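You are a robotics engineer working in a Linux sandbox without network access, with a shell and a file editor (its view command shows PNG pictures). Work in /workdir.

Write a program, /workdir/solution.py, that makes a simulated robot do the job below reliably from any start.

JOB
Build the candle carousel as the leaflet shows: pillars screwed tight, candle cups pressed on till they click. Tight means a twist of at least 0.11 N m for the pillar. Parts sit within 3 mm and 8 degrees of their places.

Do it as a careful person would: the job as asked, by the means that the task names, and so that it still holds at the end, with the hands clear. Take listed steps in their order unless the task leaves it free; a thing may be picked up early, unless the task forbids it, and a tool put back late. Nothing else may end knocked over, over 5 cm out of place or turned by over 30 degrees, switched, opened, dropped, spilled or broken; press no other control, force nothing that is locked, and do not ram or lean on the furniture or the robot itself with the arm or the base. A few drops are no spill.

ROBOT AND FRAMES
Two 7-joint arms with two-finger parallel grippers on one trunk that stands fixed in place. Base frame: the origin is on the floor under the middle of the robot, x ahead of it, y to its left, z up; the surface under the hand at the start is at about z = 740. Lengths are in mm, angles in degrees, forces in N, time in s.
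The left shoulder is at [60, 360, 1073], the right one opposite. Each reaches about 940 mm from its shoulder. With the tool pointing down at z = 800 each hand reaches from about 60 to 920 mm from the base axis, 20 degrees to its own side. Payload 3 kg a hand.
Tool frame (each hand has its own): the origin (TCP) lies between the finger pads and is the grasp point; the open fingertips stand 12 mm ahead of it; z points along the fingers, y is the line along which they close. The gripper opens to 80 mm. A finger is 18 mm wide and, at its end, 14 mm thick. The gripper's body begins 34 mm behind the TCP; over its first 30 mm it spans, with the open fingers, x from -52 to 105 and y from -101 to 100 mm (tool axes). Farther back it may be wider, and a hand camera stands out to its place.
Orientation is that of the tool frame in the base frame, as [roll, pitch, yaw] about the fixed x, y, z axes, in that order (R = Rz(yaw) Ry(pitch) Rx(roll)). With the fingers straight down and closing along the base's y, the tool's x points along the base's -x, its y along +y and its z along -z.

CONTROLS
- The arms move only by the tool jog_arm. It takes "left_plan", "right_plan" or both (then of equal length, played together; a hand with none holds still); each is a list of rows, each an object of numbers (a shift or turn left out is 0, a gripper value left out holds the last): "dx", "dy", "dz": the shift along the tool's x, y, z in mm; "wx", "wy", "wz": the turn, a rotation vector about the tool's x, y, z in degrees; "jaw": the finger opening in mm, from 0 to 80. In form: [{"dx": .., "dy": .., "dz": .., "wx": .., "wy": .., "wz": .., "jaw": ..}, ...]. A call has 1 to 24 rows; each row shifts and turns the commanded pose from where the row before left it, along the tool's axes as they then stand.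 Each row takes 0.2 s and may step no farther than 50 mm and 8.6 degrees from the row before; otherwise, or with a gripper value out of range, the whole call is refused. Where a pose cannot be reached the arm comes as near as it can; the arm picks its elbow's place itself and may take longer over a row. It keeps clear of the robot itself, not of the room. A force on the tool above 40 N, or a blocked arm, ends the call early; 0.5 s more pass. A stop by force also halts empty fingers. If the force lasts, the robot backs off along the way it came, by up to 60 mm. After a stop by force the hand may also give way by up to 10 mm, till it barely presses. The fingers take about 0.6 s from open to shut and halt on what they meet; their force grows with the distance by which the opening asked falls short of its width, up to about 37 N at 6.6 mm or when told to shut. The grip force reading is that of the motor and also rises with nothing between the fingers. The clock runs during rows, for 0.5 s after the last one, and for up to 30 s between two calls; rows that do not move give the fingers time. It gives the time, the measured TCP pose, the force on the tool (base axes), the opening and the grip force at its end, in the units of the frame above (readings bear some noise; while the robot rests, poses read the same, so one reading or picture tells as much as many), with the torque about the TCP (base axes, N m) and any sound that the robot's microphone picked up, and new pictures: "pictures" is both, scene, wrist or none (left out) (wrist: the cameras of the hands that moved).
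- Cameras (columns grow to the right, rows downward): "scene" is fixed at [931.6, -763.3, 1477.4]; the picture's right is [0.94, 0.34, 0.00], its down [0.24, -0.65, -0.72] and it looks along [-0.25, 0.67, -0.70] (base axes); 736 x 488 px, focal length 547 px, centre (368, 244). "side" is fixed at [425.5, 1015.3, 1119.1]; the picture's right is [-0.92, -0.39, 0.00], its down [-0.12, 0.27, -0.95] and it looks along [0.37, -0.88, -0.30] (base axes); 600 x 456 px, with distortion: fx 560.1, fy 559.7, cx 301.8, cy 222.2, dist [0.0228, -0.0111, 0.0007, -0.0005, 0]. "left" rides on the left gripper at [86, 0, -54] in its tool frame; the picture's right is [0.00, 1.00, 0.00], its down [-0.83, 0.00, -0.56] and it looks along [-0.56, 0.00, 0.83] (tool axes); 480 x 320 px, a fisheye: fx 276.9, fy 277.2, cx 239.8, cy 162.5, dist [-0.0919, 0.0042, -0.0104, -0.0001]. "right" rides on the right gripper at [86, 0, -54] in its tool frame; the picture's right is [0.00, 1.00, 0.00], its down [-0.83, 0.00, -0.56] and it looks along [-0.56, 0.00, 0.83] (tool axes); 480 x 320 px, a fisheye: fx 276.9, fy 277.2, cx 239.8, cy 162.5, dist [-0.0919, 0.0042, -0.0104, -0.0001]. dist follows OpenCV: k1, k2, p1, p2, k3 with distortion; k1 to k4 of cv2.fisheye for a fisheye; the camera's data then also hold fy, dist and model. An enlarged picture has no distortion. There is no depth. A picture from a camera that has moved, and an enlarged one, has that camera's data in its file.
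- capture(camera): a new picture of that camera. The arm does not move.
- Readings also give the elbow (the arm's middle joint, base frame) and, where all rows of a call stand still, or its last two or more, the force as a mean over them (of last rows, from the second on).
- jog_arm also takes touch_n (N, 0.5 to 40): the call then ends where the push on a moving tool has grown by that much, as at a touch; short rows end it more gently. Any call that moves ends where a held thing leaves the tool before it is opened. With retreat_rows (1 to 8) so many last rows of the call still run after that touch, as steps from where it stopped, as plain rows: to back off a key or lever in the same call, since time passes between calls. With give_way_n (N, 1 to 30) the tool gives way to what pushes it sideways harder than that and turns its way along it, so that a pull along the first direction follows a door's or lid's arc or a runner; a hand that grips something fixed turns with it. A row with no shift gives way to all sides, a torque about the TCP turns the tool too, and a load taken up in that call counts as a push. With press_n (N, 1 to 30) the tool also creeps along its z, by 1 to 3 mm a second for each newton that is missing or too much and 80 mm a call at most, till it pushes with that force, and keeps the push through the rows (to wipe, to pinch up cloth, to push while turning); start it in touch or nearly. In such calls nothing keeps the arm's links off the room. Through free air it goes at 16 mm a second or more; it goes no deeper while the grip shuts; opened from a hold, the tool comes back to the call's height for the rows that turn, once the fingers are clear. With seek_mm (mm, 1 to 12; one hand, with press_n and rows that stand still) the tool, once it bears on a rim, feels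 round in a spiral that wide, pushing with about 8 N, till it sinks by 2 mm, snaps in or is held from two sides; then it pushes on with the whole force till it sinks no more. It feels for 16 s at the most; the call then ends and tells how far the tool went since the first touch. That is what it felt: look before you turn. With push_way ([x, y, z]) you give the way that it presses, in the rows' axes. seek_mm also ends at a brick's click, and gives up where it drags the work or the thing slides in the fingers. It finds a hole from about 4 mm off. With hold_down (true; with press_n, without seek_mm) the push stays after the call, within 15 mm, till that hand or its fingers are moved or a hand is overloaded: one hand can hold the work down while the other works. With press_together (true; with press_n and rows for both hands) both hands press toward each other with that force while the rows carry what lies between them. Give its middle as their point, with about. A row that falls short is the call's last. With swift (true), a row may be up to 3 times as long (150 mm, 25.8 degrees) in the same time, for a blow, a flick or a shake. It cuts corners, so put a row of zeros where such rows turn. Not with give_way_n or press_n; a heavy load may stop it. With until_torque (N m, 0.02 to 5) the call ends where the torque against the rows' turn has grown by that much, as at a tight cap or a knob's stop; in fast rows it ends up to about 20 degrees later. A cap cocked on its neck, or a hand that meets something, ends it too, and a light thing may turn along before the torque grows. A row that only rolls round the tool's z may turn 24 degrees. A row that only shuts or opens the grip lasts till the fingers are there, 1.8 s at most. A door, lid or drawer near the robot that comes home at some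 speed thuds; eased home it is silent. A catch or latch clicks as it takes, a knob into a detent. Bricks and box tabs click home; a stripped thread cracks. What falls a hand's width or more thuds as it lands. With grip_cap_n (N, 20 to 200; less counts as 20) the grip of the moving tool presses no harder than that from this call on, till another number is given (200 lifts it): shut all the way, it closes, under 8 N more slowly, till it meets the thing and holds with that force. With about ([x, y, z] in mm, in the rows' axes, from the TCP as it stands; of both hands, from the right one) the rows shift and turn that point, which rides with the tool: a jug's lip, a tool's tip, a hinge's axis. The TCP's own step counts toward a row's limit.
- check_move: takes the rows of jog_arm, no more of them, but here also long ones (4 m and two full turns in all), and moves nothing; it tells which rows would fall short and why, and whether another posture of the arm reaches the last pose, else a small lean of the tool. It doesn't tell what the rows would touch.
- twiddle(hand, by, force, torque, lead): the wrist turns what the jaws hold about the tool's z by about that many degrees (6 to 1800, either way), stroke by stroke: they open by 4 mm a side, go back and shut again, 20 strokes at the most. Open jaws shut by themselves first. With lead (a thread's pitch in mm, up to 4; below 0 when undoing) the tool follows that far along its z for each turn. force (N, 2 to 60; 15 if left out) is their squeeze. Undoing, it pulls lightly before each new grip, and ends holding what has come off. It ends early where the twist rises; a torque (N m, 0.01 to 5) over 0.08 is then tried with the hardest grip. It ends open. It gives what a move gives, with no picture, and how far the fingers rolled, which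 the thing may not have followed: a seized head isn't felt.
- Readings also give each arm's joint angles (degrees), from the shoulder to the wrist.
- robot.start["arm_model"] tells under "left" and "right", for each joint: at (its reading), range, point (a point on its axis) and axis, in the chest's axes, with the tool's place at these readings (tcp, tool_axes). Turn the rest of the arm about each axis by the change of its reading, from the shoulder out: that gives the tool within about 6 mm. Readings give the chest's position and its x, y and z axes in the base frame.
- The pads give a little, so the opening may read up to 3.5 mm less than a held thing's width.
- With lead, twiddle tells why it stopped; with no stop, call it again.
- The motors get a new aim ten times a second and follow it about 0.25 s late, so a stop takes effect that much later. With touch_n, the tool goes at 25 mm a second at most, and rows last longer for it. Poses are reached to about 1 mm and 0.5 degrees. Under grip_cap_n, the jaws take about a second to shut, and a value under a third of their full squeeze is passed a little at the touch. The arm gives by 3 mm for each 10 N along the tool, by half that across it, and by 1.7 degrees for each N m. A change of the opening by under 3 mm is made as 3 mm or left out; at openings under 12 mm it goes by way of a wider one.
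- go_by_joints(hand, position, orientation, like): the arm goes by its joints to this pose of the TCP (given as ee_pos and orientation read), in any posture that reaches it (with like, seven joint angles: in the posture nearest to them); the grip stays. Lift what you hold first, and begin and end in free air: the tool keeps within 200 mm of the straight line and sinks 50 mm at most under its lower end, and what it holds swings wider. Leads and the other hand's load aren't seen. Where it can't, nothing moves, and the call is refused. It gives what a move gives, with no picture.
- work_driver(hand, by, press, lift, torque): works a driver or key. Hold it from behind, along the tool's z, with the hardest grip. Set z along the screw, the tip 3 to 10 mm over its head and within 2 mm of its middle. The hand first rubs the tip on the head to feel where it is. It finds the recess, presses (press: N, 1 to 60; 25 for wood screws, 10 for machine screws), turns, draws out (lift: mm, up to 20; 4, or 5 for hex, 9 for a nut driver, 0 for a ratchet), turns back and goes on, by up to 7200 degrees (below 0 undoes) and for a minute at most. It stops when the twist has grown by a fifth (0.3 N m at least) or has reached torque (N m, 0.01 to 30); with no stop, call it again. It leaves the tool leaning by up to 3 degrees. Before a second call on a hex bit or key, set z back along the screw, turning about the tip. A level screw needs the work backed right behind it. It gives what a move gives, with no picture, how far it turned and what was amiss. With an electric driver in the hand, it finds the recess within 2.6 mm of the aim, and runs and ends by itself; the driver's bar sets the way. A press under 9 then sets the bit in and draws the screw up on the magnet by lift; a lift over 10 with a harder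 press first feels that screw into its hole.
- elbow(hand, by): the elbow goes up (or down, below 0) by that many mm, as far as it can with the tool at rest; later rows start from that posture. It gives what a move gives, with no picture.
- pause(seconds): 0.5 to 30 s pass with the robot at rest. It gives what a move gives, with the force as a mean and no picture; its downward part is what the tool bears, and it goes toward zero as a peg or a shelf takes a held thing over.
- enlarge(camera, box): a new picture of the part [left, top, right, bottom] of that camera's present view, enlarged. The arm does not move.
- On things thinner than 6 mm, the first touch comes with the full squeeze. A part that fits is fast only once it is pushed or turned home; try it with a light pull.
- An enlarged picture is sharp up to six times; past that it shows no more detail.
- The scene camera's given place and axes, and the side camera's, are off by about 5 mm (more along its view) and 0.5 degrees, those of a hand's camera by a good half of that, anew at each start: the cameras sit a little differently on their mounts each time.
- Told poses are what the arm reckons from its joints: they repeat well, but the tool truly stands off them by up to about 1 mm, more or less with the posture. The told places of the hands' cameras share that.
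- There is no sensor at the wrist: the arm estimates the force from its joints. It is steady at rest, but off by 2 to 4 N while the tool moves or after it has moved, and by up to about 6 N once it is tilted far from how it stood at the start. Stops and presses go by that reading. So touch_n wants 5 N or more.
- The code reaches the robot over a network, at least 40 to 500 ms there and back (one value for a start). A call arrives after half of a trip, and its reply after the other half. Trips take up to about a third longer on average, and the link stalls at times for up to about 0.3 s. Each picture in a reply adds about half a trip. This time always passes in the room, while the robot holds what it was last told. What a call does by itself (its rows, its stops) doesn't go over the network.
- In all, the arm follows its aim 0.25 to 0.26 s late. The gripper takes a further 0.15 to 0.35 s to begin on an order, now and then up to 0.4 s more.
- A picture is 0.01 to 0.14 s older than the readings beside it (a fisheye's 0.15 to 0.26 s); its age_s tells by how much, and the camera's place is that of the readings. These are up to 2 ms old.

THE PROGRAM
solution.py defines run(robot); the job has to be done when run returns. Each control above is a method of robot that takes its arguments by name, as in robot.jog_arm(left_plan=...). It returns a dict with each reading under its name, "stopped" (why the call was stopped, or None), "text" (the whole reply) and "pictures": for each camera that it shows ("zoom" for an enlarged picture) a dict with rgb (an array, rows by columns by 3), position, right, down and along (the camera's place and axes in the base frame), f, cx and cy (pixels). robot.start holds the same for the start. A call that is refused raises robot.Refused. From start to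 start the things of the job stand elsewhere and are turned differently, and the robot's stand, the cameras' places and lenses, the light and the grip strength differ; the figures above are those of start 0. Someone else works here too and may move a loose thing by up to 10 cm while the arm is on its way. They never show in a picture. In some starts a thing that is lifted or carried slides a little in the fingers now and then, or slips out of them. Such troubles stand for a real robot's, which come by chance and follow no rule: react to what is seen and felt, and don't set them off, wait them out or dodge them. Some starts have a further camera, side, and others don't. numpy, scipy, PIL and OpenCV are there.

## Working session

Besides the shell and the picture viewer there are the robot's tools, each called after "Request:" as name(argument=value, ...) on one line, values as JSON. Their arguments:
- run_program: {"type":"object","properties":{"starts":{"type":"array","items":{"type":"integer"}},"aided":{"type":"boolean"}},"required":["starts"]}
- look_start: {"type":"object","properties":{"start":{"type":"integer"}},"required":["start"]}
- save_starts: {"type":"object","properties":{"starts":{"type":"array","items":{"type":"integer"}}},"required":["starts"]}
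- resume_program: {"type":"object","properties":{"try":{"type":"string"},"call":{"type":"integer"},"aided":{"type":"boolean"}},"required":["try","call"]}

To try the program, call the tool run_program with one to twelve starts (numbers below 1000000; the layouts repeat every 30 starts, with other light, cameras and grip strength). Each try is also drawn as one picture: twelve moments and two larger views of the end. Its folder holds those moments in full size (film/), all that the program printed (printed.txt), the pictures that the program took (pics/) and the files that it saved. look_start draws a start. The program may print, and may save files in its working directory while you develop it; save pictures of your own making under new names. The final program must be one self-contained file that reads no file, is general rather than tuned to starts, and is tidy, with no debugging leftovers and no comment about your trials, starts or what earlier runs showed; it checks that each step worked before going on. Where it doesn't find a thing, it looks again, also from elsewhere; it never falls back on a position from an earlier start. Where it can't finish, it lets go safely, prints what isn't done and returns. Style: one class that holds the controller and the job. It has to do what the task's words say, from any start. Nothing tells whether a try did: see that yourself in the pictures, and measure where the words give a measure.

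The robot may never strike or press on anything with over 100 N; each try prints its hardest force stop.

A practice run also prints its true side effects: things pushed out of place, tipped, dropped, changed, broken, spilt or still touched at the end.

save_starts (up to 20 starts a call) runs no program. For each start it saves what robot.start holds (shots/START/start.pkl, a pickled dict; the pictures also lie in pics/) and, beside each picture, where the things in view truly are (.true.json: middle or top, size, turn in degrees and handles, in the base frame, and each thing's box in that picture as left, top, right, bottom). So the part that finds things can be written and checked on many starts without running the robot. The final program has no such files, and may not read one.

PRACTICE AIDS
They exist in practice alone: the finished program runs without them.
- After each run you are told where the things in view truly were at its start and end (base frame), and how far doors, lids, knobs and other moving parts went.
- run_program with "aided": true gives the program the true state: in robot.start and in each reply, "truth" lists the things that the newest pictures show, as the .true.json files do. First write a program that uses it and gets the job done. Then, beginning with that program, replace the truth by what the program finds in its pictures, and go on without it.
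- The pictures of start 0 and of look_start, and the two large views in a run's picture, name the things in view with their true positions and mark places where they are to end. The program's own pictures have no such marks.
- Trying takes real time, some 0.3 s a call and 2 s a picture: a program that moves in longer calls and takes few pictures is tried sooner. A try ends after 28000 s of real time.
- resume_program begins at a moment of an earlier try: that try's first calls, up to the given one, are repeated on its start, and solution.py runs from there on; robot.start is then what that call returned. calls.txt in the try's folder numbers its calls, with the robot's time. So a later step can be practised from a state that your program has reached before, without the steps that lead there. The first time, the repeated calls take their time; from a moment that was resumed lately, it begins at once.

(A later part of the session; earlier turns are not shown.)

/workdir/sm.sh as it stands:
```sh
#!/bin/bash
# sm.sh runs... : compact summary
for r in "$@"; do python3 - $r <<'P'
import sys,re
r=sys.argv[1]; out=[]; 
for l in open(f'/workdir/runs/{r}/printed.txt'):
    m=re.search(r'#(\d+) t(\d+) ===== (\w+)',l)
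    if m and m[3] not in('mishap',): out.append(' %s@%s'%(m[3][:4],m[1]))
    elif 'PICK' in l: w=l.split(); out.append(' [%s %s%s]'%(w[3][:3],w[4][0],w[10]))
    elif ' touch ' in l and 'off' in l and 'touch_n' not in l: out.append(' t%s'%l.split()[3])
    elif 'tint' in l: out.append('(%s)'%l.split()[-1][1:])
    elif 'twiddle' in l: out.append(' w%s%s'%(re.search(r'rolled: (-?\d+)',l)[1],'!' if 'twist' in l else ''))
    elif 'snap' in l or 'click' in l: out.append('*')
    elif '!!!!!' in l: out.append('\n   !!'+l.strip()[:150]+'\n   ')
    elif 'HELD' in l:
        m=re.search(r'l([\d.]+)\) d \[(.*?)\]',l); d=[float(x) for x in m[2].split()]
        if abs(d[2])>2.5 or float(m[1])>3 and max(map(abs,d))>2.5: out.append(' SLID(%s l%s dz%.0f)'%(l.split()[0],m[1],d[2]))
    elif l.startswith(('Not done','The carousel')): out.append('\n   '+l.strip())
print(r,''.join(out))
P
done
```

Request:
run_program(starts=[159,160,163,164,166,168,169,171,172,174,175,177], aided=true)

```text
start 159: the program ran to its end; ended at 1535 s after 627 calls; force stops 1, the hardest at 40 N; side effects: none; picture: runs/023_start159/film.png
truly, at the start (base frame, mm): carousel base middle [708.0, -8.0, 761.0], turned -91.0 degrees; carousel platter middle [767.0, 181.0, 825.0], turned -2.0 degrees; dog figure middle [563.0, 129.0, 763.0], turned 152.0 degrees; doghouse figure middle [634.0, -290.0, 762.0], turned -11.0 degrees; fir tree figure middle [883.0, -288.0, 766.0], turned 71.0 degrees; crossbeam middle [627.0, 372.0, 746.0], turned 108.0 degrees; fan wheel middle [898.0, 426.0, 765.0], turned 129.0 degrees; red candle middle [794.0, -185.0, 786.0], turned -91.0 degrees; red candle middle [793.0, -227.0, 786.0], turned -91.0 degrees; red candle middle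 [792.0, -269.0, 786.0], turned -91.0 degrees; red candle middle [791.0, -311.0, 786.0], turned -91.0 degrees; pillar middle [790.0, -359.0, 819.0], turned -1.0 degrees; pillar middle [789.0, -409.0, 819.0], turned -1.0 degrees; candle cup middle [567.0, -219.0, 754.0], turned 155.0 degrees; candle cup middle [623.0, -166.0, 754.0], turned -174.0 degrees; candle cup middle [615.0, -390.0, 754.0], turned 111.0 degrees
truly, at the end (base frame, mm): carousel base middle [665.0, -40.0, 761.0], turned -173.0 degrees; carousel platter middle [665.0, -40.0, 849.0], turned -171.0 degrees; dog figure middle [657.0, -7.0, 793.0], turned -170.0 degrees; doghouse figure middle [638.0, -62.0, 792.0], turned -171.0 degrees; fir tree figure middle [697.0, -52.0, 796.0], turned 48.0 degrees; crossbeam middle [666.0, -40.0, 891.0], turned -173.0 degrees; fan wheel middle [665.0, -40.0, 943.0], turned 55.0 degrees; red candle middle [596.0, 15.0, 810.0], turned 157.0 degrees; red candle middle [611.0, -109.0, 810.0], turned -83.0 degrees; red candle middle [719.0, 30.0, 810.0], turned -83.0 degrees; red candle middle [735.0, -94.0, 810.0], turned -8.0 degrees; pillar middle [735.0, -31.0, 832.0], turned 15.0 degrees; pillar middle [596.0, -48.0, 832.0], turned 29.0 degrees; candle cup middle [719.0, 29.0, 774.0], turned 93.0 degrees; candle cup middle [734.0, -94.0, 774.0], turned -107.0 degrees; candle cup middle [611.0, -109.0, 774.0], turned 84.0 degrees

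start 160: the program ran to its end; ended at 1182 s after 514 calls; force stops 1, the hardest at 40 N; side effects: none; picture: runs/023_start160/film.png
truly, at the start (base frame, mm): carousel base middle [756.0, -41.0, 761.0], turned -91.0 degrees; carousel platter middle [824.0, 160.0, 825.0], turned -179.0 degrees; dog figure middle [651.0, -311.0, 763.0], turned -12.0 degrees; doghouse figure middle [671.0, 101.0, 762.0], turned 7.0 degrees; fir tree figure middle [581.0, -204.0, 766.0], turned 155.0 degrees; crossbeam middle [597.0, 333.0, 746.0], turned -91.0 degrees; fan wheel middle [750.0, 419.0, 765.0], turned 62.0 degrees; red candle middle [875.0, -262.0, 786.0], turned -99.0 degrees; red candle middle [869.0, -304.0, 786.0], turned -99.0 degrees; red candle middle [863.0, -346.0, 786.0], turned -99.0 degrees; red candle middle [856.0, -387.0, 786.0], turned -99.0 degrees; pillar middle [849.0, -434.0, 819.0], turned -9.0 degrees; pillar middle [842.0, -484.0, 819.0], turned -9.0 degrees; candle cup middle [726.0, -407.0, 754.0], turned -128.0 degrees; candle cup middle [760.0, -198.0, 754.0], turned 143.0 degrees; candle cup middle [618.0, -454.0, 754.0], turned -18.0 degrees
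truly, at the end (base frame, mm): carousel base middle [667.0, -45.0, 761.0], turned -173.0 degrees; carousel platter middle [667.0, -44.0, 849.0], turned 130.0 degrees; dog figure middle [675.0, -77.0, 793.0], turned 10.0 degrees; doghouse figure middle [692.0, -22.0, 792.0], turned 8.0 degrees; fir tree figure middle [634.0, -33.0, 796.0], turned 136.0 degrees; crossbeam middle [666.0, -44.0, 891.0], turned 7.0 degrees; fan wheel middle [666.0, -45.0, 943.0], turned 24.0 degrees; red candle middle [736.0, -98.0, 810.0], turned 37.0 degrees; red candle middle [720.0, 25.0, 810.0], turned -98.0 degrees; red candle middle [613.0, -114.0, 810.0], turned -83.0 degrees; red candle middle [597.0, 10.0, 810.0], turned -173.0 degrees; pillar middle [736.0, -36.0, 832.0], turned 100.0 degrees; pillar middle [597.0, -53.0, 832.0], turned 46.0 degrees; candle cup middle [598.0, 9.0, 774.0], turned 116.0 degrees; candle cup middle [721.0, 25.0, 774.0], turned -38.0 degrees; candle cup middle [736.0, -98.0, 774.0], turned 1.0 degrees

start 163: the program ran to its end; ended at 1240 s after 514 calls; force stops 0; side effects: none; picture: runs/023_start163/film.png
truly, at the start (base frame, mm): carousel base middle [780.0, -9.0, 761.0], turned 166.0 degrees; carousel platter middle [677.0, 217.0, 825.0], turned -87.0 degrees; dog figure middle [578.0, -103.0, 763.0], turned -97.0 degrees; doghouse figure middle [597.0, -268.0, 762.0], turned 106.0 degrees; fir tree figure middle [914.0, -361.0, 766.0], turned -84.0 degrees; crossbeam middle [729.0, 476.0, 746.0], turned -68.0 degrees; fan wheel middle [916.0, 382.0, 765.0], turned -144.0 degrees; red candle middle [752.0, -190.0, 786.0], turned -99.0 degrees; red candle middle [746.0, -231.0, 786.0], turned -99.0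 degrees; red candle middle [740.0, -273.0, 786.0], turned -99.0 degrees; red candle middle [733.0, -314.0, 786.0], turned -99.0 degrees; pillar middle [726.0, -362.0, 819.0], turned -9.0 degrees; pillar middle [719.0, -411.0, 819.0], turned -9.0 degrees; candle cup middle [653.0, -306.0, 754.0], turned 172.0 degrees; candle cup middle [631.0, -471.0, 754.0], turned 82.0 degrees; candle cup middle [647.0, -238.0, 754.0], turned -82.0 degrees
truly, at the end (base frame, mm): carousel base middle [679.0, 42.0, 761.0], turned 164.0 degrees; carousel platter middle [679.0, 42.0, 849.0], turned 46.0 degrees; dog figure middle [685.0, 75.0, 793.0], turned 169.0 degrees; doghouse figure middle [647.0, 32.0, 792.0], turned -14.0 degrees; fir tree figure middle [704.0, 19.0, 796.0], turned 49.0 degrees; crossbeam middle [680.0, 42.0, 891.0], turned -17.0 degrees; fan wheel middle [679.0, 42.0, 943.0], turned 152.0 degrees; red candle middle [603.0, 0.0, 810.0], turned -122.0 degrees; red candle middle [637.0, 119.0, 810.0], turned -61.0 degrees; red candle middle [756.0, 84.0, 810.0], turned 29.0 degrees; red candle middle [722.0, -35.0, 810.0], turned -46.0 degrees; pillar middle [747.0, 23.0, 832.0], turned -17.0 degrees; pillar middle [612.0, 62.0, 832.0], turned 30.0 degrees; candle cup middle [637.0, 119.0, 774.0], turned 37.0 degrees; candle cup middle [602.0, 0.0, 774.0], turned 33.0 degrees; candle cup middle [756.0, 85.0, 774.0], turned -173.0 degrees

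start 164: the program ran to its end; ended at 1215 s after 489 calls; force stops 0; side effects: none; picture: runs/023_start164/film.png
truly, at the start (base frame, mm): carousel base middle [737.0, 98.0, 761.0], turned 82.0 degrees; carousel platter middle [605.0, 334.0, 825.0], turned -5.0 degrees; dog figure middle [682.0, -217.0, 763.0], turned -19.0 degrees; doghouse figure middle [579.0, -84.0, 762.0], turned -20.0 degrees; fir tree figure middle [621.0, -130.0, 766.0], turned 118.0 degrees; crossbeam middle [651.0, 582.0, 746.0], turned -96.0 degrees; fan wheel middle [811.0, 429.0, 765.0], turned 70.0 degrees; red candle middle [760.0, -104.0, 786.0], turned -94.0 degrees; red candle middle [757.0, -146.0, 786.0], turned -94.0 degrees; red candle middle [754.0, -188.0, 786.0], turned -94.0 degrees; red candle middle [751.0, -230.0, 786.0], turned -94.0 degrees; pillar middle [747.0, -278.0, 819.0], turned -4.0 degrees; pillar middle [743.0, -327.0, 819.0], turned -4.0 degrees; candle cup middle [556.0, -10.0, 754.0], turned -37.0 degrees; candle cup middle [824.0, -91.0, 754.0], turned 94.0 degrees; candle cup middle [871.0, -164.0, 754.0], turned -64.0 degrees
truly, at the end (base frame, mm): carousel base middle [699.0, 45.0, 761.0], turned 162.0 degrees; carousel platter middle [699.0, 46.0, 849.0], turned -14.0 degrees; dog figure middle [693.0, 12.0, 793.0], turned -15.0 degrees; doghouse figure middle [731.0, 55.0, 792.0], turned -13.0 degrees; fir tree figure middle [675.0, 69.0, 796.0], turned -16.0 degrees; crossbeam middle [651.0, 582.0, 746.0], turned -96.0 degrees; fan wheel middle [811.0, 429.0, 765.0], turned 70.0 degrees; red candle middle [760.0, -104.0, 786.0], turned -94.0 degrees; red candle middle [757.0, -146.0, 786.0], turned -94.0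 degrees; red candle middle [754.0, -188.0, 786.0], turned -94.0 degrees; red candle middle [751.0, -230.0, 786.0], turned -94.0 degrees; pillar middle [765.0, 24.0, 832.0], turned 2.0 degrees; pillar middle [632.0, 67.0, 832.0], turned 42.0 degrees; candle cup middle [777.0, 85.0, 774.0], turned 157.0 degrees; candle cup middle [811.0, -128.0, 754.0], turned -177.0 degrees; candle cup middle [958.0, -178.0, 754.0], turned -53.0 degrees

start 166: the program ran to its end; ended at 1240 s after 541 calls; force stops 0; side effects: none; picture: runs/023_start166/film.png
truly, at the start (base frame, mm): carousel base middle [772.0, 0.0, 761.0], turned -97.0 degrees; carousel platter middle [670.0, 204.0, 825.0], turned 0.0 degrees; dog figure middle [677.0, -345.0, 763.0], turned -93.0 degrees; doghouse figure middle [636.0, -155.0, 762.0], turned -103.0 degrees; fir tree figure middle [857.0, -486.0, 766.0], turned -5.0 degrees; crossbeam middle [696.0, 375.0, 746.0], turned 78.0 degrees; fan wheel middle [862.0, 344.0, 765.0], turned -56.0 degrees; red candle middle [812.0, -176.0, 786.0], turned -109.0 degrees; red candle middle [798.0, -216.0, 786.0], turned -109.0 degrees; red candle middle [784.0, -255.0, 786.0], turned -109.0 degrees; red candle middle [771.0, -295.0, 786.0], turned -109.0 degrees; pillar middle [755.0, -340.0, 819.0], turned -19.0 degrees; pillar middle [738.0, -387.0, 819.0], turned -19.0 degrees; candle cup middle [584.0, -116.0, 754.0], turned -78.0 degrees; candle cup middle [600.0, -219.0, 754.0], turned -12.0 degrees; candle cup middle [699.0, -512.0, 754.0], turned -24.0 degrees
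truly, at the end (base frame, mm): carousel base middle [662.0, -2.0, 761.0], turned -160.0 degrees; carousel platter middle [662.0, -1.0, 849.0], turned 20.0 degrees; dog figure middle [676.0, -32.0, 793.0], turned 21.0 degrees; doghouse figure middle [683.0, 25.0, 792.0], turned 20.0 degrees; fir tree figure middle [628.0, 4.0, 796.0], turned -59.0 degrees; crossbeam middle [662.0, -1.0, 891.0], turned 20.0 degrees; fan wheel middle [662.0, -1.0, 943.0], turned -99.0 degrees; red candle middle [742.0, -38.0, 810.0], turned -24.0 degrees; red candle middle [625.0, -82.0, 810.0], turned -85.0 degrees; red candle middle [582.0, 35.0, 810.0], turned 155.0 degrees; red candle middle [698.0, 79.0, 810.0], turned 155.0 degrees; pillar middle [728.0, 23.0, 832.0], turned 21.0 degrees; pillar middle [596.0, -26.0, 832.0], turned 22.0 degrees; candle cup middle [698.0, 78.0, 774.0], turned 137.0 degrees; candle cup middle [582.0, 35.0, 774.0], turned 163.0 degrees; candle cup middle [626.0, -81.0, 774.0], turned -8.0 degrees

start 168: the program ran to its end; ended at 1374 s after 598 calls; force stops 0; side effects: none; picture: runs/023_start168/film.png
truly, at the start (base frame, mm): carousel base middle [783.0, -7.0, 761.0], turned -100.0 degrees; carousel platter middle [708.0, 204.0, 825.0], turned -104.0 degrees; dog figure middle [862.0, -210.0, 763.0], turned 104.0 degrees; doghouse figure middle [671.0, -196.0, 762.0], turned 103.0 degrees; fir tree figure middle [679.0, -362.0, 766.0], turned -10.0 degrees; crossbeam middle [588.0, 387.0, 746.0], turned 73.0 degrees; fan wheel middle [875.0, 385.0, 765.0], turned -82.0 degrees; red candle middle [769.0, -176.0, 786.0], turned -83.0 degrees; red candle middle [774.0, -217.0, 786.0], turned -83.0 degrees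; red candle middle [779.0, -259.0, 786.0], turned -83.0 degrees; red candle middle [784.0, -301.0, 786.0], turned -83.0 degrees; pillar middle [790.0, -348.0, 819.0], turned 7.0 degrees; pillar middle [797.0, -398.0, 819.0], turned 7.0 degrees; candle cup middle [557.0, 121.0, 754.0], turned 45.0 degrees; candle cup middle [654.0, -486.0, 754.0], turned -74.0 degrees; candle cup middle [600.0, -26.0, 754.0], turned -45.0 degrees
truly, at the end (base frame, mm): carousel base middle [658.0, -54.0, 761.0], turned 170.0 degrees; carousel platter middle [658.0, -54.0, 849.0], turned -128.0 degrees; dog figure middle [655.0, -88.0, 793.0], turned -8.0 degrees; doghouse figure middle [690.0, -40.0, 792.0], turned 174.0 degrees; fir tree figure middle [630.0, -33.0, 796.0], turned -90.0 degrees; crossbeam middle [658.0, -54.0, 891.0], turned 170.0 degrees; fan wheel middle [658.0, -53.0, 943.0], turned -144.0 degrees; red candle middle [730.0, -4.0, 810.0], turned 171.0 degrees; red candle middle [708.0, -126.0, 810.0], turned -39.0 degrees; red candle middle [586.0, -105.0, 810.0], turned -99.0 degrees; red candle middle [608.0, 18.0, 810.0], turned -174.0 degrees; pillar middle [727.0, -66.0, 832.0], turned -9.0 degrees; pillar middle [589.0, -42.0, 832.0], turned 20.0 degrees; candle cup middle [729.0, -4.0, 774.0], turned 50.0 degrees; candle cup middle [586.0, -105.0, 774.0], turned -70.0 degrees; candle cup middle [607.0, 18.0, 774.0], turned 142.0 degrees

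start 169: the program ran to its end; ended at 1429 s after 595 calls; force stops 0; side effects: none; picture: runs/023_start169/film.png
truly, at the start (base frame, mm): carousel base middle [744.0, 100.0, 761.0], turned -90.0 degrees; carousel platter middle [630.0, 292.0, 825.0], turned -83.0 degrees; dog figure middle [887.0, 112.0, 763.0], turned 5.0 degrees; doghouse figure middle [897.0, -313.0, 762.0], turned -105.0 degrees; fir tree figure middle [954.0, -377.0, 766.0], turned -37.0 degrees; crossbeam middle [765.0, 555.0, 746.0], turned 167.0 degrees; fan wheel middle [815.0, 338.0, 765.0], turned 178.0 degrees; red candle middle [740.0, -125.0, 786.0], turned -93.0 degrees; red candle middle [738.0, -167.0, 786.0], turned -93.0 degrees; red candle middle [736.0, -209.0, 786.0], turned -93.0 degrees; red candle middle [734.0, -251.0, 786.0], turned -93.0 degrees; pillar middle [732.0, -299.0, 819.0], turned -3.0 degrees; pillar middle [729.0, -349.0, 819.0], turned -3.0 degrees; candle cup middle [594.0, 170.0, 754.0], turned -169.0 degrees; candle cup middle [816.0, -192.0, 754.0], turned -8.0 degrees; candle cup middle [666.0, -152.0, 754.0], turned 120.0 degrees
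truly, at the end (base frame, mm): carousel base middle [656.0, -12.0, 761.0], turned -169.0 degrees; carousel platter middle [656.0, -13.0, 849.0], turned 70.0 degrees; dog figure middle [647.0, 20.0, 793.0], turned -169.0 degrees; doghouse figure middle [630.0, -35.0, 792.0], turned 7.0 degrees; fir tree figure middle [688.0, -24.0, 796.0], turned 50.0 degrees; crossbeam middle [657.0, -13.0, 891.0], turned -169.0 degrees; fan wheel middle [656.0, -13.0, 943.0], turned 145.0 degrees; red candle middle [607.0, -86.0, 810.0], turned -78.0 degrees; red candle middle [583.0, 37.0, 810.0], turned 162.0 degrees; red candle middle [728.0, -61.0, 810.0], turned -18.0 degrees; red candle middle [705.0, 61.0, 810.0], turned 117.0 degrees; pillar middle [724.0, 1.0, 832.0], turned 12.0 degrees; pillar middle [587.0, -26.0, 832.0], turned 31.0 degrees; candle cup middle [705.0, 60.0, 774.0], turned -143.0 degrees; candle cup middle [607.0, -85.0, 774.0], turned -71.0 degrees; candle cup middle [728.0, -61.0, 774.0], turned -66.0 degrees

start 171: the program ran to its end; ended at 1189 s after 477 calls; force stops 0; side effects: none; picture: runs/023_start171/film.png
truly, at the start (base frame, mm): carousel base middle [695.0, 109.0, 761.0], turned -85.0 degrees; carousel platter middle [608.0, 328.0, 825.0], turned -161.0 degrees; dog figure middle [604.0, -337.0, 763.0], turned -122.0 degrees; doghouse figure middle [677.0, -318.0, 762.0], turned -84.0 degrees; fir tree figure middle [779.0, -422.0, 766.0], turned -86.0 degrees; crossbeam middle [684.0, 595.0, 746.0], turned 18.0 degrees; fan wheel middle [830.0, 408.0, 765.0], turned 84.0 degrees; red candle middle [768.0, -60.0, 786.0], turned -86.0 degrees; red candle middle [771.0, -102.0, 786.0], turned -86.0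 degrees; red candle middle [773.0, -144.0, 786.0], turned -86.0 degrees; red candle middle [776.0, -186.0, 786.0], turned -86.0 degrees; pillar middle [779.0, -233.0, 819.0], turned 4.0 degrees; pillar middle [782.0, -283.0, 819.0], turned 4.0 degrees; candle cup middle [615.0, -134.0, 754.0], turned -56.0 degrees; candle cup middle [871.0, -1.0, 754.0], turned 96.0 degrees; candle cup middle [850.0, -109.0, 754.0], turned 42.0 degrees
truly, at the end (base frame, mm): carousel base middle [650.0, 38.0, 761.0], turned -178.0 degrees; carousel platter middle [650.0, 38.0, 849.0], turned -116.0 degrees; dog figure middle [655.0, 5.0, 793.0], turned 5.0 degrees; doghouse figure middle [678.0, 58.0, 792.0], turned 5.0 degrees; fir tree figure middle [620.0, 53.0, 796.0], turned -170.0 degrees; crossbeam middle [684.0, 595.0, 746.0], turned 18.0 degrees; fan wheel middle [830.0, 408.0, 765.0], turned 84.0 degrees; red candle middle [768.0, -60.0, 786.0], turned -86.0 degrees; red candle middle [771.0, -102.0, 786.0], turned -86.0 degrees; red candle middle [773.0, -144.0, 786.0], turned -86.0 degrees; red candle middle [776.0, -186.0, 786.0], turned -86.0 degrees; pillar middle [720.0, 41.0, 832.0], turned 3.0 degrees; pillar middle [580.0, 35.0, 832.0], turned 32.0 degrees; candle cup middle [710.0, 102.0, 774.0], turned -54.0 degrees; candle cup middle [871.0, -1.0, 754.0], turned 96.0 degrees; candle cup middle [715.0, -21.0, 774.0], turned -32.0 degrees

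start 172: the program ran to its end; ended at 1298 s after 560 calls; force stops 0; side effects: none; picture: runs/023_start172/film.png
truly, at the start (base frame, mm): carousel base middle [744.0, -1.0, 761.0], turned -88.0 degrees; carousel platter middle [604.0, 208.0, 825.0], turned -124.0 degrees; dog figure middle [885.0, -167.0, 763.0], turned -117.0 degrees; doghouse figure middle [625.0, -409.0, 762.0], turned -2.0 degrees; fir tree figure middle [916.0, -387.0, 766.0], turned 144.0 degrees; crossbeam middle [606.0, 504.0, 746.0], turned 77.0 degrees; fan wheel middle [855.0, 376.0, 765.0], turned 7.0 degrees; red candle middle [797.0, -170.0, 786.0], turned -90.0 degrees; red candle middle [797.0, -212.0, 786.0], turned -90.0 degrees; red candle middle [797.0, -254.0, 786.0], turned -90.0 degrees; red candle middle [797.0, -296.0, 786.0], turned -90.0 degrees; pillar middle [797.0, -344.0, 819.0], turned 0.0 degrees; pillar middle [797.0, -394.0, 819.0], turned 0.0 degrees; candle cup middle [723.0, -192.0, 754.0], turned -173.0 degrees; candle cup middle [564.0, 32.0, 754.0], turned 74.0 degrees; candle cup middle [691.0, -509.0, 754.0], turned -175.0 degrees
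truly, at the end (base frame, mm): carousel base middle [700.0, -34.0, 761.0], turned -173.0 degrees; carousel platter middle [700.0, -34.0, 849.0], turned -111.0 degrees; dog figure middle [708.0, -67.0, 793.0], turned 7.0 degrees; doghouse figure middle [726.0, -12.0, 792.0], turned 8.0 degrees; fir tree figure middle [669.0, -22.0, 796.0], turned 92.0 degrees; crossbeam middle [701.0, -34.0, 891.0], turned -173.0 degrees; fan wheel middle [700.0, -34.0, 943.0], turned -22.0 degrees; red candle middle [770.0, -88.0, 810.0], turned -23.0 degrees; red candle middle [631.0, 20.0, 810.0], turned 157.0 degrees; red candle middle [646.0, -103.0, 810.0], turned -83.0 degrees; red candle middle [754.0, 36.0, 810.0], turned 157.0 degrees; pillar middle [770.0, -25.0, 832.0], turned 13.0 degrees; pillar middle [631.0, -43.0, 832.0], turned 26.0 degrees; candle cup middle [769.0, -88.0, 774.0], turned 15.0 degrees; candle cup middle [754.0, 35.0, 774.0], turned -58.0 degrees; candle cup middle [646.0, -103.0, 774.0], turned -168.0 degrees

start 174: the program ran to its end; ended at 1308 s after 566 calls; force stops 0; side effects: none; picture: runs/023_start174/film.png
truly, at the start (base frame, mm): carousel base middle [744.0, -50.0, 761.0], turned -90.0 degrees; carousel platter middle [730.0, 134.0, 825.0], turned -1.0 degrees; dog figure middle [665.0, -237.0, 763.0], turned 62.0 degrees; doghouse figure middle [850.0, -240.0, 762.0], turned 11.0 degrees; fir tree figure middle [627.0, -343.0, 766.0], turned 50.0 degrees; crossbeam middle [681.0, 324.0, 746.0], turned 79.0 degrees; fan wheel middle [951.0, 291.0, 765.0], turned -105.0 degrees; red candle middle [782.0, -222.0, 786.0], turned -90.0 degrees; red candle middle [782.0, -264.0, 786.0], turned -90.0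 degrees; red candle middle [782.0, -306.0, 786.0], turned -90.0 degrees; red candle middle [782.0, -348.0, 786.0], turned -90.0 degrees; pillar middle [782.0, -396.0, 819.0], turned 0.0 degrees; pillar middle [782.0, -446.0, 819.0], turned 0.0 degrees; candle cup middle [852.0, -300.0, 754.0], turned 105.0 degrees; candle cup middle [579.0, -156.0, 754.0], turned 0.0 degrees; candle cup middle [716.0, -337.0, 754.0], turned 29.0 degrees
truly, at the end (base frame, mm): carousel base middle [689.0, -62.0, 761.0], turned -177.0 degrees; carousel platter middle [689.0, -62.0, 849.0], turned -177.0 degrees; dog figure middle [684.0, -29.0, 793.0], turned -176.0 degrees; doghouse figure middle [660.0, -81.0, 792.0], turned -177.0 degrees; fir tree figure middle [719.0, -78.0, 796.0], turned 127.0 degrees; crossbeam middle [690.0, -62.0, 891.0], turned -177.0 degrees; fan wheel middle [689.0, -62.0, 943.0], turned -44.0 degrees; red candle middle [631.0, -128.0, 810.0], turned -86.0 degrees; red candle middle [624.0, -3.0, 810.0], turned 154.0 degrees; red candle middle [755.0, -120.0, 810.0], turned -24.0 degrees; red candle middle [748.0, 4.0, 810.0], turned 153.0 degrees; pillar middle [759.0, -58.0, 832.0], turned 7.0 degrees; pillar middle [619.0, -66.0, 832.0], turned 18.0 degrees; candle cup middle [631.0, -127.0, 774.0], turned 8.0 degrees; candle cup middle [748.0, 3.0, 774.0], turned -145.0 degrees; candle cup middle [624.0, -3.0, 774.0], turned -43.0 degrees

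start 175: the program ran to its end; ended at 1444 s after 647 calls; force stops 0; side effects: none; picture: runs/023_start175/film.png
truly, at the start (base frame, mm): carousel base middle [825.0, 20.0, 761.0], turned -2.0 degrees; carousel platter middle [622.0, 126.0, 825.0], turned -108.0 degrees; dog figure middle [645.0, -435.0, 763.0], turned 31.0 degrees; doghouse figure middle [635.0, -382.0, 762.0], turned 109.0 degrees; fir tree figure middle [873.0, -287.0, 766.0], turned -28.0 degrees; crossbeam middle [624.0, 402.0, 746.0], turned -77.0 degrees; fan wheel middle [816.0, 341.0, 765.0], turned 69.0 degrees; red candle middle [759.0, -185.0, 786.0], turned -83.0 degrees; red candle middle [764.0, -226.0, 786.0], turned -83.0 degrees; red candle middle [769.0, -268.0, 786.0], turned -83.0 degrees; red candle middle [774.0, -310.0, 786.0], turned -83.0 degrees; pillar middle [780.0, -358.0, 819.0], turned 7.0 degrees; pillar middle [786.0, -407.0, 819.0], turned 7.0 degrees; candle cup middle [633.0, -79.0, 754.0], turned 63.0 degrees; candle cup middle [757.0, -511.0, 754.0], turned -148.0 degrees; candle cup middle [605.0, 28.0, 754.0], turned -92.0 degrees
truly, at the end (base frame, mm): carousel base middle [648.0, -64.0, 761.0], turned 15.0 degrees; carousel platter middle [649.0, -64.0, 849.0], turned -105.0 degrees; dog figure middle [660.0, -96.0, 793.0], turned 14.0 degrees; doghouse figure middle [672.0, -40.0, 792.0], turned 12.0 degrees; fir tree figure middle [616.0, -56.0, 796.0], turned -74.0 degrees; crossbeam middle [649.0, -64.0, 891.0], turned -165.0 degrees; fan wheel middle [649.0, -64.0, 943.0], turned 45.0 degrees; red candle middle [692.0, 12.0, 810.0], turned -75.0 degrees; red candle middle [725.0, -108.0, 810.0], turned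 -15.0 degrees; red candle middle [604.0, -139.0, 810.0], turned -74.0 degrees; red candle middle [572.0, -20.0, 810.0], turned 180.0 degrees; pillar middle [716.0, -46.0, 832.0], turned 25.0 degrees; pillar middle [581.0, -82.0, 832.0], turned 45.0 degrees; candle cup middle [605.0, -140.0, 774.0], turned 9.0 degrees; candle cup middle [724.0, -108.0, 774.0], turned -28.0 degrees; candle cup middle [573.0, -20.0, 774.0], turned 120.0 degrees

start 177: the program ran to its end; ended at 1326 s after 591 calls; force stops 0; side effects: none; picture: runs/023_start177/film.png
truly, at the start (base frame, mm): carousel base middle [744.0, 0.0, 761.0], turned -90.0 degrees; carousel platter middle [685.0, 182.0, 825.0], turned 99.0 degrees; dog figure middle [573.0, 98.0, 763.0], turned 77.0 degrees; doghouse figure middle [812.0, -353.0, 762.0], turned -88.0 degrees; fir tree figure middle [830.0, -202.0, 766.0], turned 8.0 degrees; crossbeam middle [660.0, 414.0, 746.0], turned 115.0 degrees; fan wheel middle [853.0, 363.0, 765.0], turned 178.0 degrees; red candle middle [734.0, -186.0, 786.0], turned -87.0 degrees; red candle middle [737.0, -228.0, 786.0], turned -87.0 degrees; red candle middle [739.0, -270.0, 786.0], turned -87.0 degrees; red candle middle [741.0, -312.0, 786.0], turned -87.0 degrees; pillar middle [744.0, -360.0, 819.0], turned 3.0 degrees; pillar middle [747.0, -410.0, 819.0], turned 3.0 degrees; candle cup middle [583.0, 40.0, 754.0], turned 152.0 degrees; candle cup middle [618.0, -468.0, 754.0], turned -40.0 degrees; candle cup middle [646.0, -165.0, 754.0], turned -161.0 degrees
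truly, at the end (base frame, mm): carousel base middle [662.0, -25.0, 761.0], turned -170.0 degrees; carousel platter middle [662.0, -26.0, 849.0], turned -48.0 degrees; dog figure middle [653.0, 7.0, 793.0], turned -168.0 degrees; doghouse figure middle [636.0, -49.0, 792.0], turned -168.0 degrees; fir tree figure middle [694.0, -37.0, 796.0], turned -26.0 degrees; crossbeam middle [663.0, -26.0, 891.0], turned -170.0 degrees; fan wheel middle [662.0, -26.0, 943.0], turned 115.0 degrees; red candle middle [611.0, -97.0, 810.0], turned -78.0 degrees; red candle middle [733.0, -76.0, 810.0], turned -20.0 degrees; red candle middle [712.0, 47.0, 810.0], turned -81.0 degrees; red candle middle [590.0, 25.0, 810.0], turned 176.0 degrees; pillar middle [731.0, -13.0, 832.0], turned 12.0 degrees; pillar middle [593.0, -37.0, 832.0], turned 26.0 degrees; candle cup middle [590.0, 25.0, 774.0], turned -51.0 degrees; candle cup middle [611.0, -97.0, 774.0], turned -75.0 degrees; candle cup middle [733.0, -76.0, 774.0], turned -151.0 degrees
```

```bash
cd /workdir && ls && wc -l src/* && ./sm.sh 023_start159 023_start160 023_start164 023_start171
```

```text
__pycache__
cal.pkl
dev.py
e1.py
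f0.txt
f1.txt
fake.py
lay.py
lg.py
m_e1.py
m_full.py
m_part.py
m_survey.py
mk.py
mont.py
p.sh
pics
prof.out
rect.py
runs
shots
sm.sh
solution.py
src
src_bak1
src_bak2
start0
sub.py
t1.py
t10.py
t11.py
t12.py
t13.py
t14.py
t15.py
t16.py
t17.py
t18.py
t19.py
t2.py
t20.py
t21.py
t22.py
t23.py
t24.py
t25.py
t26.py
t3.py
t4.py
t4p.py
t5.py
t6.py
t7.py
t8.py
t9.py
xlib.py
  244 src/0_head.py
  315 src/1_vision.py
   96 src/2_motion.py
  218 src/3_move.py
  583 src/4_job.py
  104 src/9_dev.py
 1560 total
023_start159  work@0
   !!#19 t32 !!!!! the house is not to be seen
    work@19 base@33 [bas l0]
   !!#39 t127 !!!!! the platter is no longer where it was
    work@41 base@52 [bas l0] t0.1 pill@69 [pil r0] t2.4 w87! w0! pill@110 [pil r0] t3.0 w86! w0! plat@148 [pla l-10] t0.1 tree@170 [pla r-0] [tre r20] t0.0 [tre r-30](0.78) t1.1(0.29) hous@222 [pla r-0] [hou r-36](0.86) t-0.1(0.28) dog@264 [pla r0] [dog l-30](0.72) t3.8(0.21) cup@305 [cup l-10] t1.9* cup@326 [cup r-10] t1.0* cup@351 [cup r-10] t1.5* cup@372 [cup r-10] t0.7* cand@394 [can r0] t-0.0 cand@415 [can r0] t-1.1 cand@436 [can r-20] t-0.0 cand@457 [can r0] t0.2 beam@478 [bea l0]
   !!#546 t1317 !!!!! the beam does not go into its place
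    t0.0 work@553 beam@566 [bea l-0] t0.2 fan@592 [fan l-20] t-0.1 work@614
   The carousel is built. end@627
023_start160  work@0 base@21 [bas r0] t0.3 pill@36 [pil r-10] t3.0 w93! w0! pill@75 [pil r-10] t3.2 w86! w0! plat@113 [pla l-10] t0.0 tree@135 [pla r0] [tre l-30](0.80) t0.1(0.34) hous@173 [pla l-0] [hou l0] SLID(#199 l0.5 dz4) t0.7 [hou l-36] SLID(#214 l10.3 dz-4)(0.85) t3.6(0.34) dog@228 [pla l-0] [dog r-30](0.81) t0.7(0.25) cup@275 [cup r-10] t1.8* cup@297 [cup r-10] t2.2* cup@322 [cup r-10] t4.9* cup@344 [cup r-10] t1.1* cand@365 [can r-20] t1.4 cand@387 [can r-20] t0.2 cand@409 [can r-10] t-0.1 cand@430 [can r-10] t-0.2 beam@450 [bea l0] t0.2 fan@479 [fan l0] t-0.1 work@501
   The carousel is built. end@514
023_start164  work@0 base@21 [bas l0] t6.8 pill@35 [pil r-10] t3.3 w87! w0! pill@77 [pil r0] t3.3 w87! w8 w2! w8 w1! w0! plat@137 [pla l0] t0.3 tree@161 [pla r-0] [tre r-30](0.93) t0.6(0.37) hous@197 [pla l0] [hou r-36](0.96) t2.0(0.36) dog@246 [pla l0] [dog r0] t-0.4 [dog r-30](0.97) t1.1(0.37) cup@308 [cup l-10] t2.1* cup@335 [cup r30]
   !!#343 t795 !!!!! the cup is no longer where it was
    work@345 cup@357 [cup r30] t2.2* cup@383 [cup r-10]
   !!#390 t906 !!!!! the right hand was stopped on its way: stopped in row 6 (right hand): the held thing left the tool; the commanded pose is now the meas
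    work@393 cup@404 [cup r-10]
   !!#409 t962 !!!!! the cup is not where it was
    work@411 cup@423 [cup r-10]
   !!#428 t1020 !!!!! the cup is not where it was
    work@430 cup@442 [cup r0]
   !!#447 t1080 !!!!! the cup is not where it was
    work@449 cup@461 [cup r0]
   !!#467 t1142 !!!!! the cup is not where it was
    work@469 cup@482 [cup r-0]
   !!#489 t1215 !!!!! the cup is not where it was
    end@489
023_start171  work@0 base@21 [bas l0] t-0.1 pill@37 [pil r0] t2.5 w87! w0! pill@78 [pil r0] t2.5 w87! w8 plat@119 [pla l0] t-0.2 tree@140 [pla l0] [tre r-30](0.78) t0.5(0.27) hous@175 [pla l0] [hou r0] t0.3 [hou r-36](0.83) t4.0(0.82) t-0.3(0.26) dog@244 [pla l0] [dog r0] t-1.1 [dog r-30](0.92) t1.1(0.31) cup@305 [cup l-10] t1.4* cup@331 [cup r-10] t1.7* cup@356 [cup r15] t-0.4 [cup r-20] t7.9 t1.4* cup@402
   !!#402 t922 !!!!! no way was found to bring the cup to its place
    work@404 cup@417
   !!#417 t963 !!!!! no way was found to bring the cup to its place
    work@417 cup@429
   !!#429 t1013 !!!!! no way was found to bring the cup to its place
    work@429 cup@441
   !!#441 t1057 !!!!! no way was found to bring the cup to its place
    work@441 cup@453
   !!#453 t1099 !!!!! no way was found to bring the cup to its place
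    work@453 cup@465
   !!#465 t1145 !!!!! no way was found to bring the cup to its place
    work@465 cup@477
   !!#477 t1189 !!!!! no way was found to bring the cup to its place
   * end@477
```

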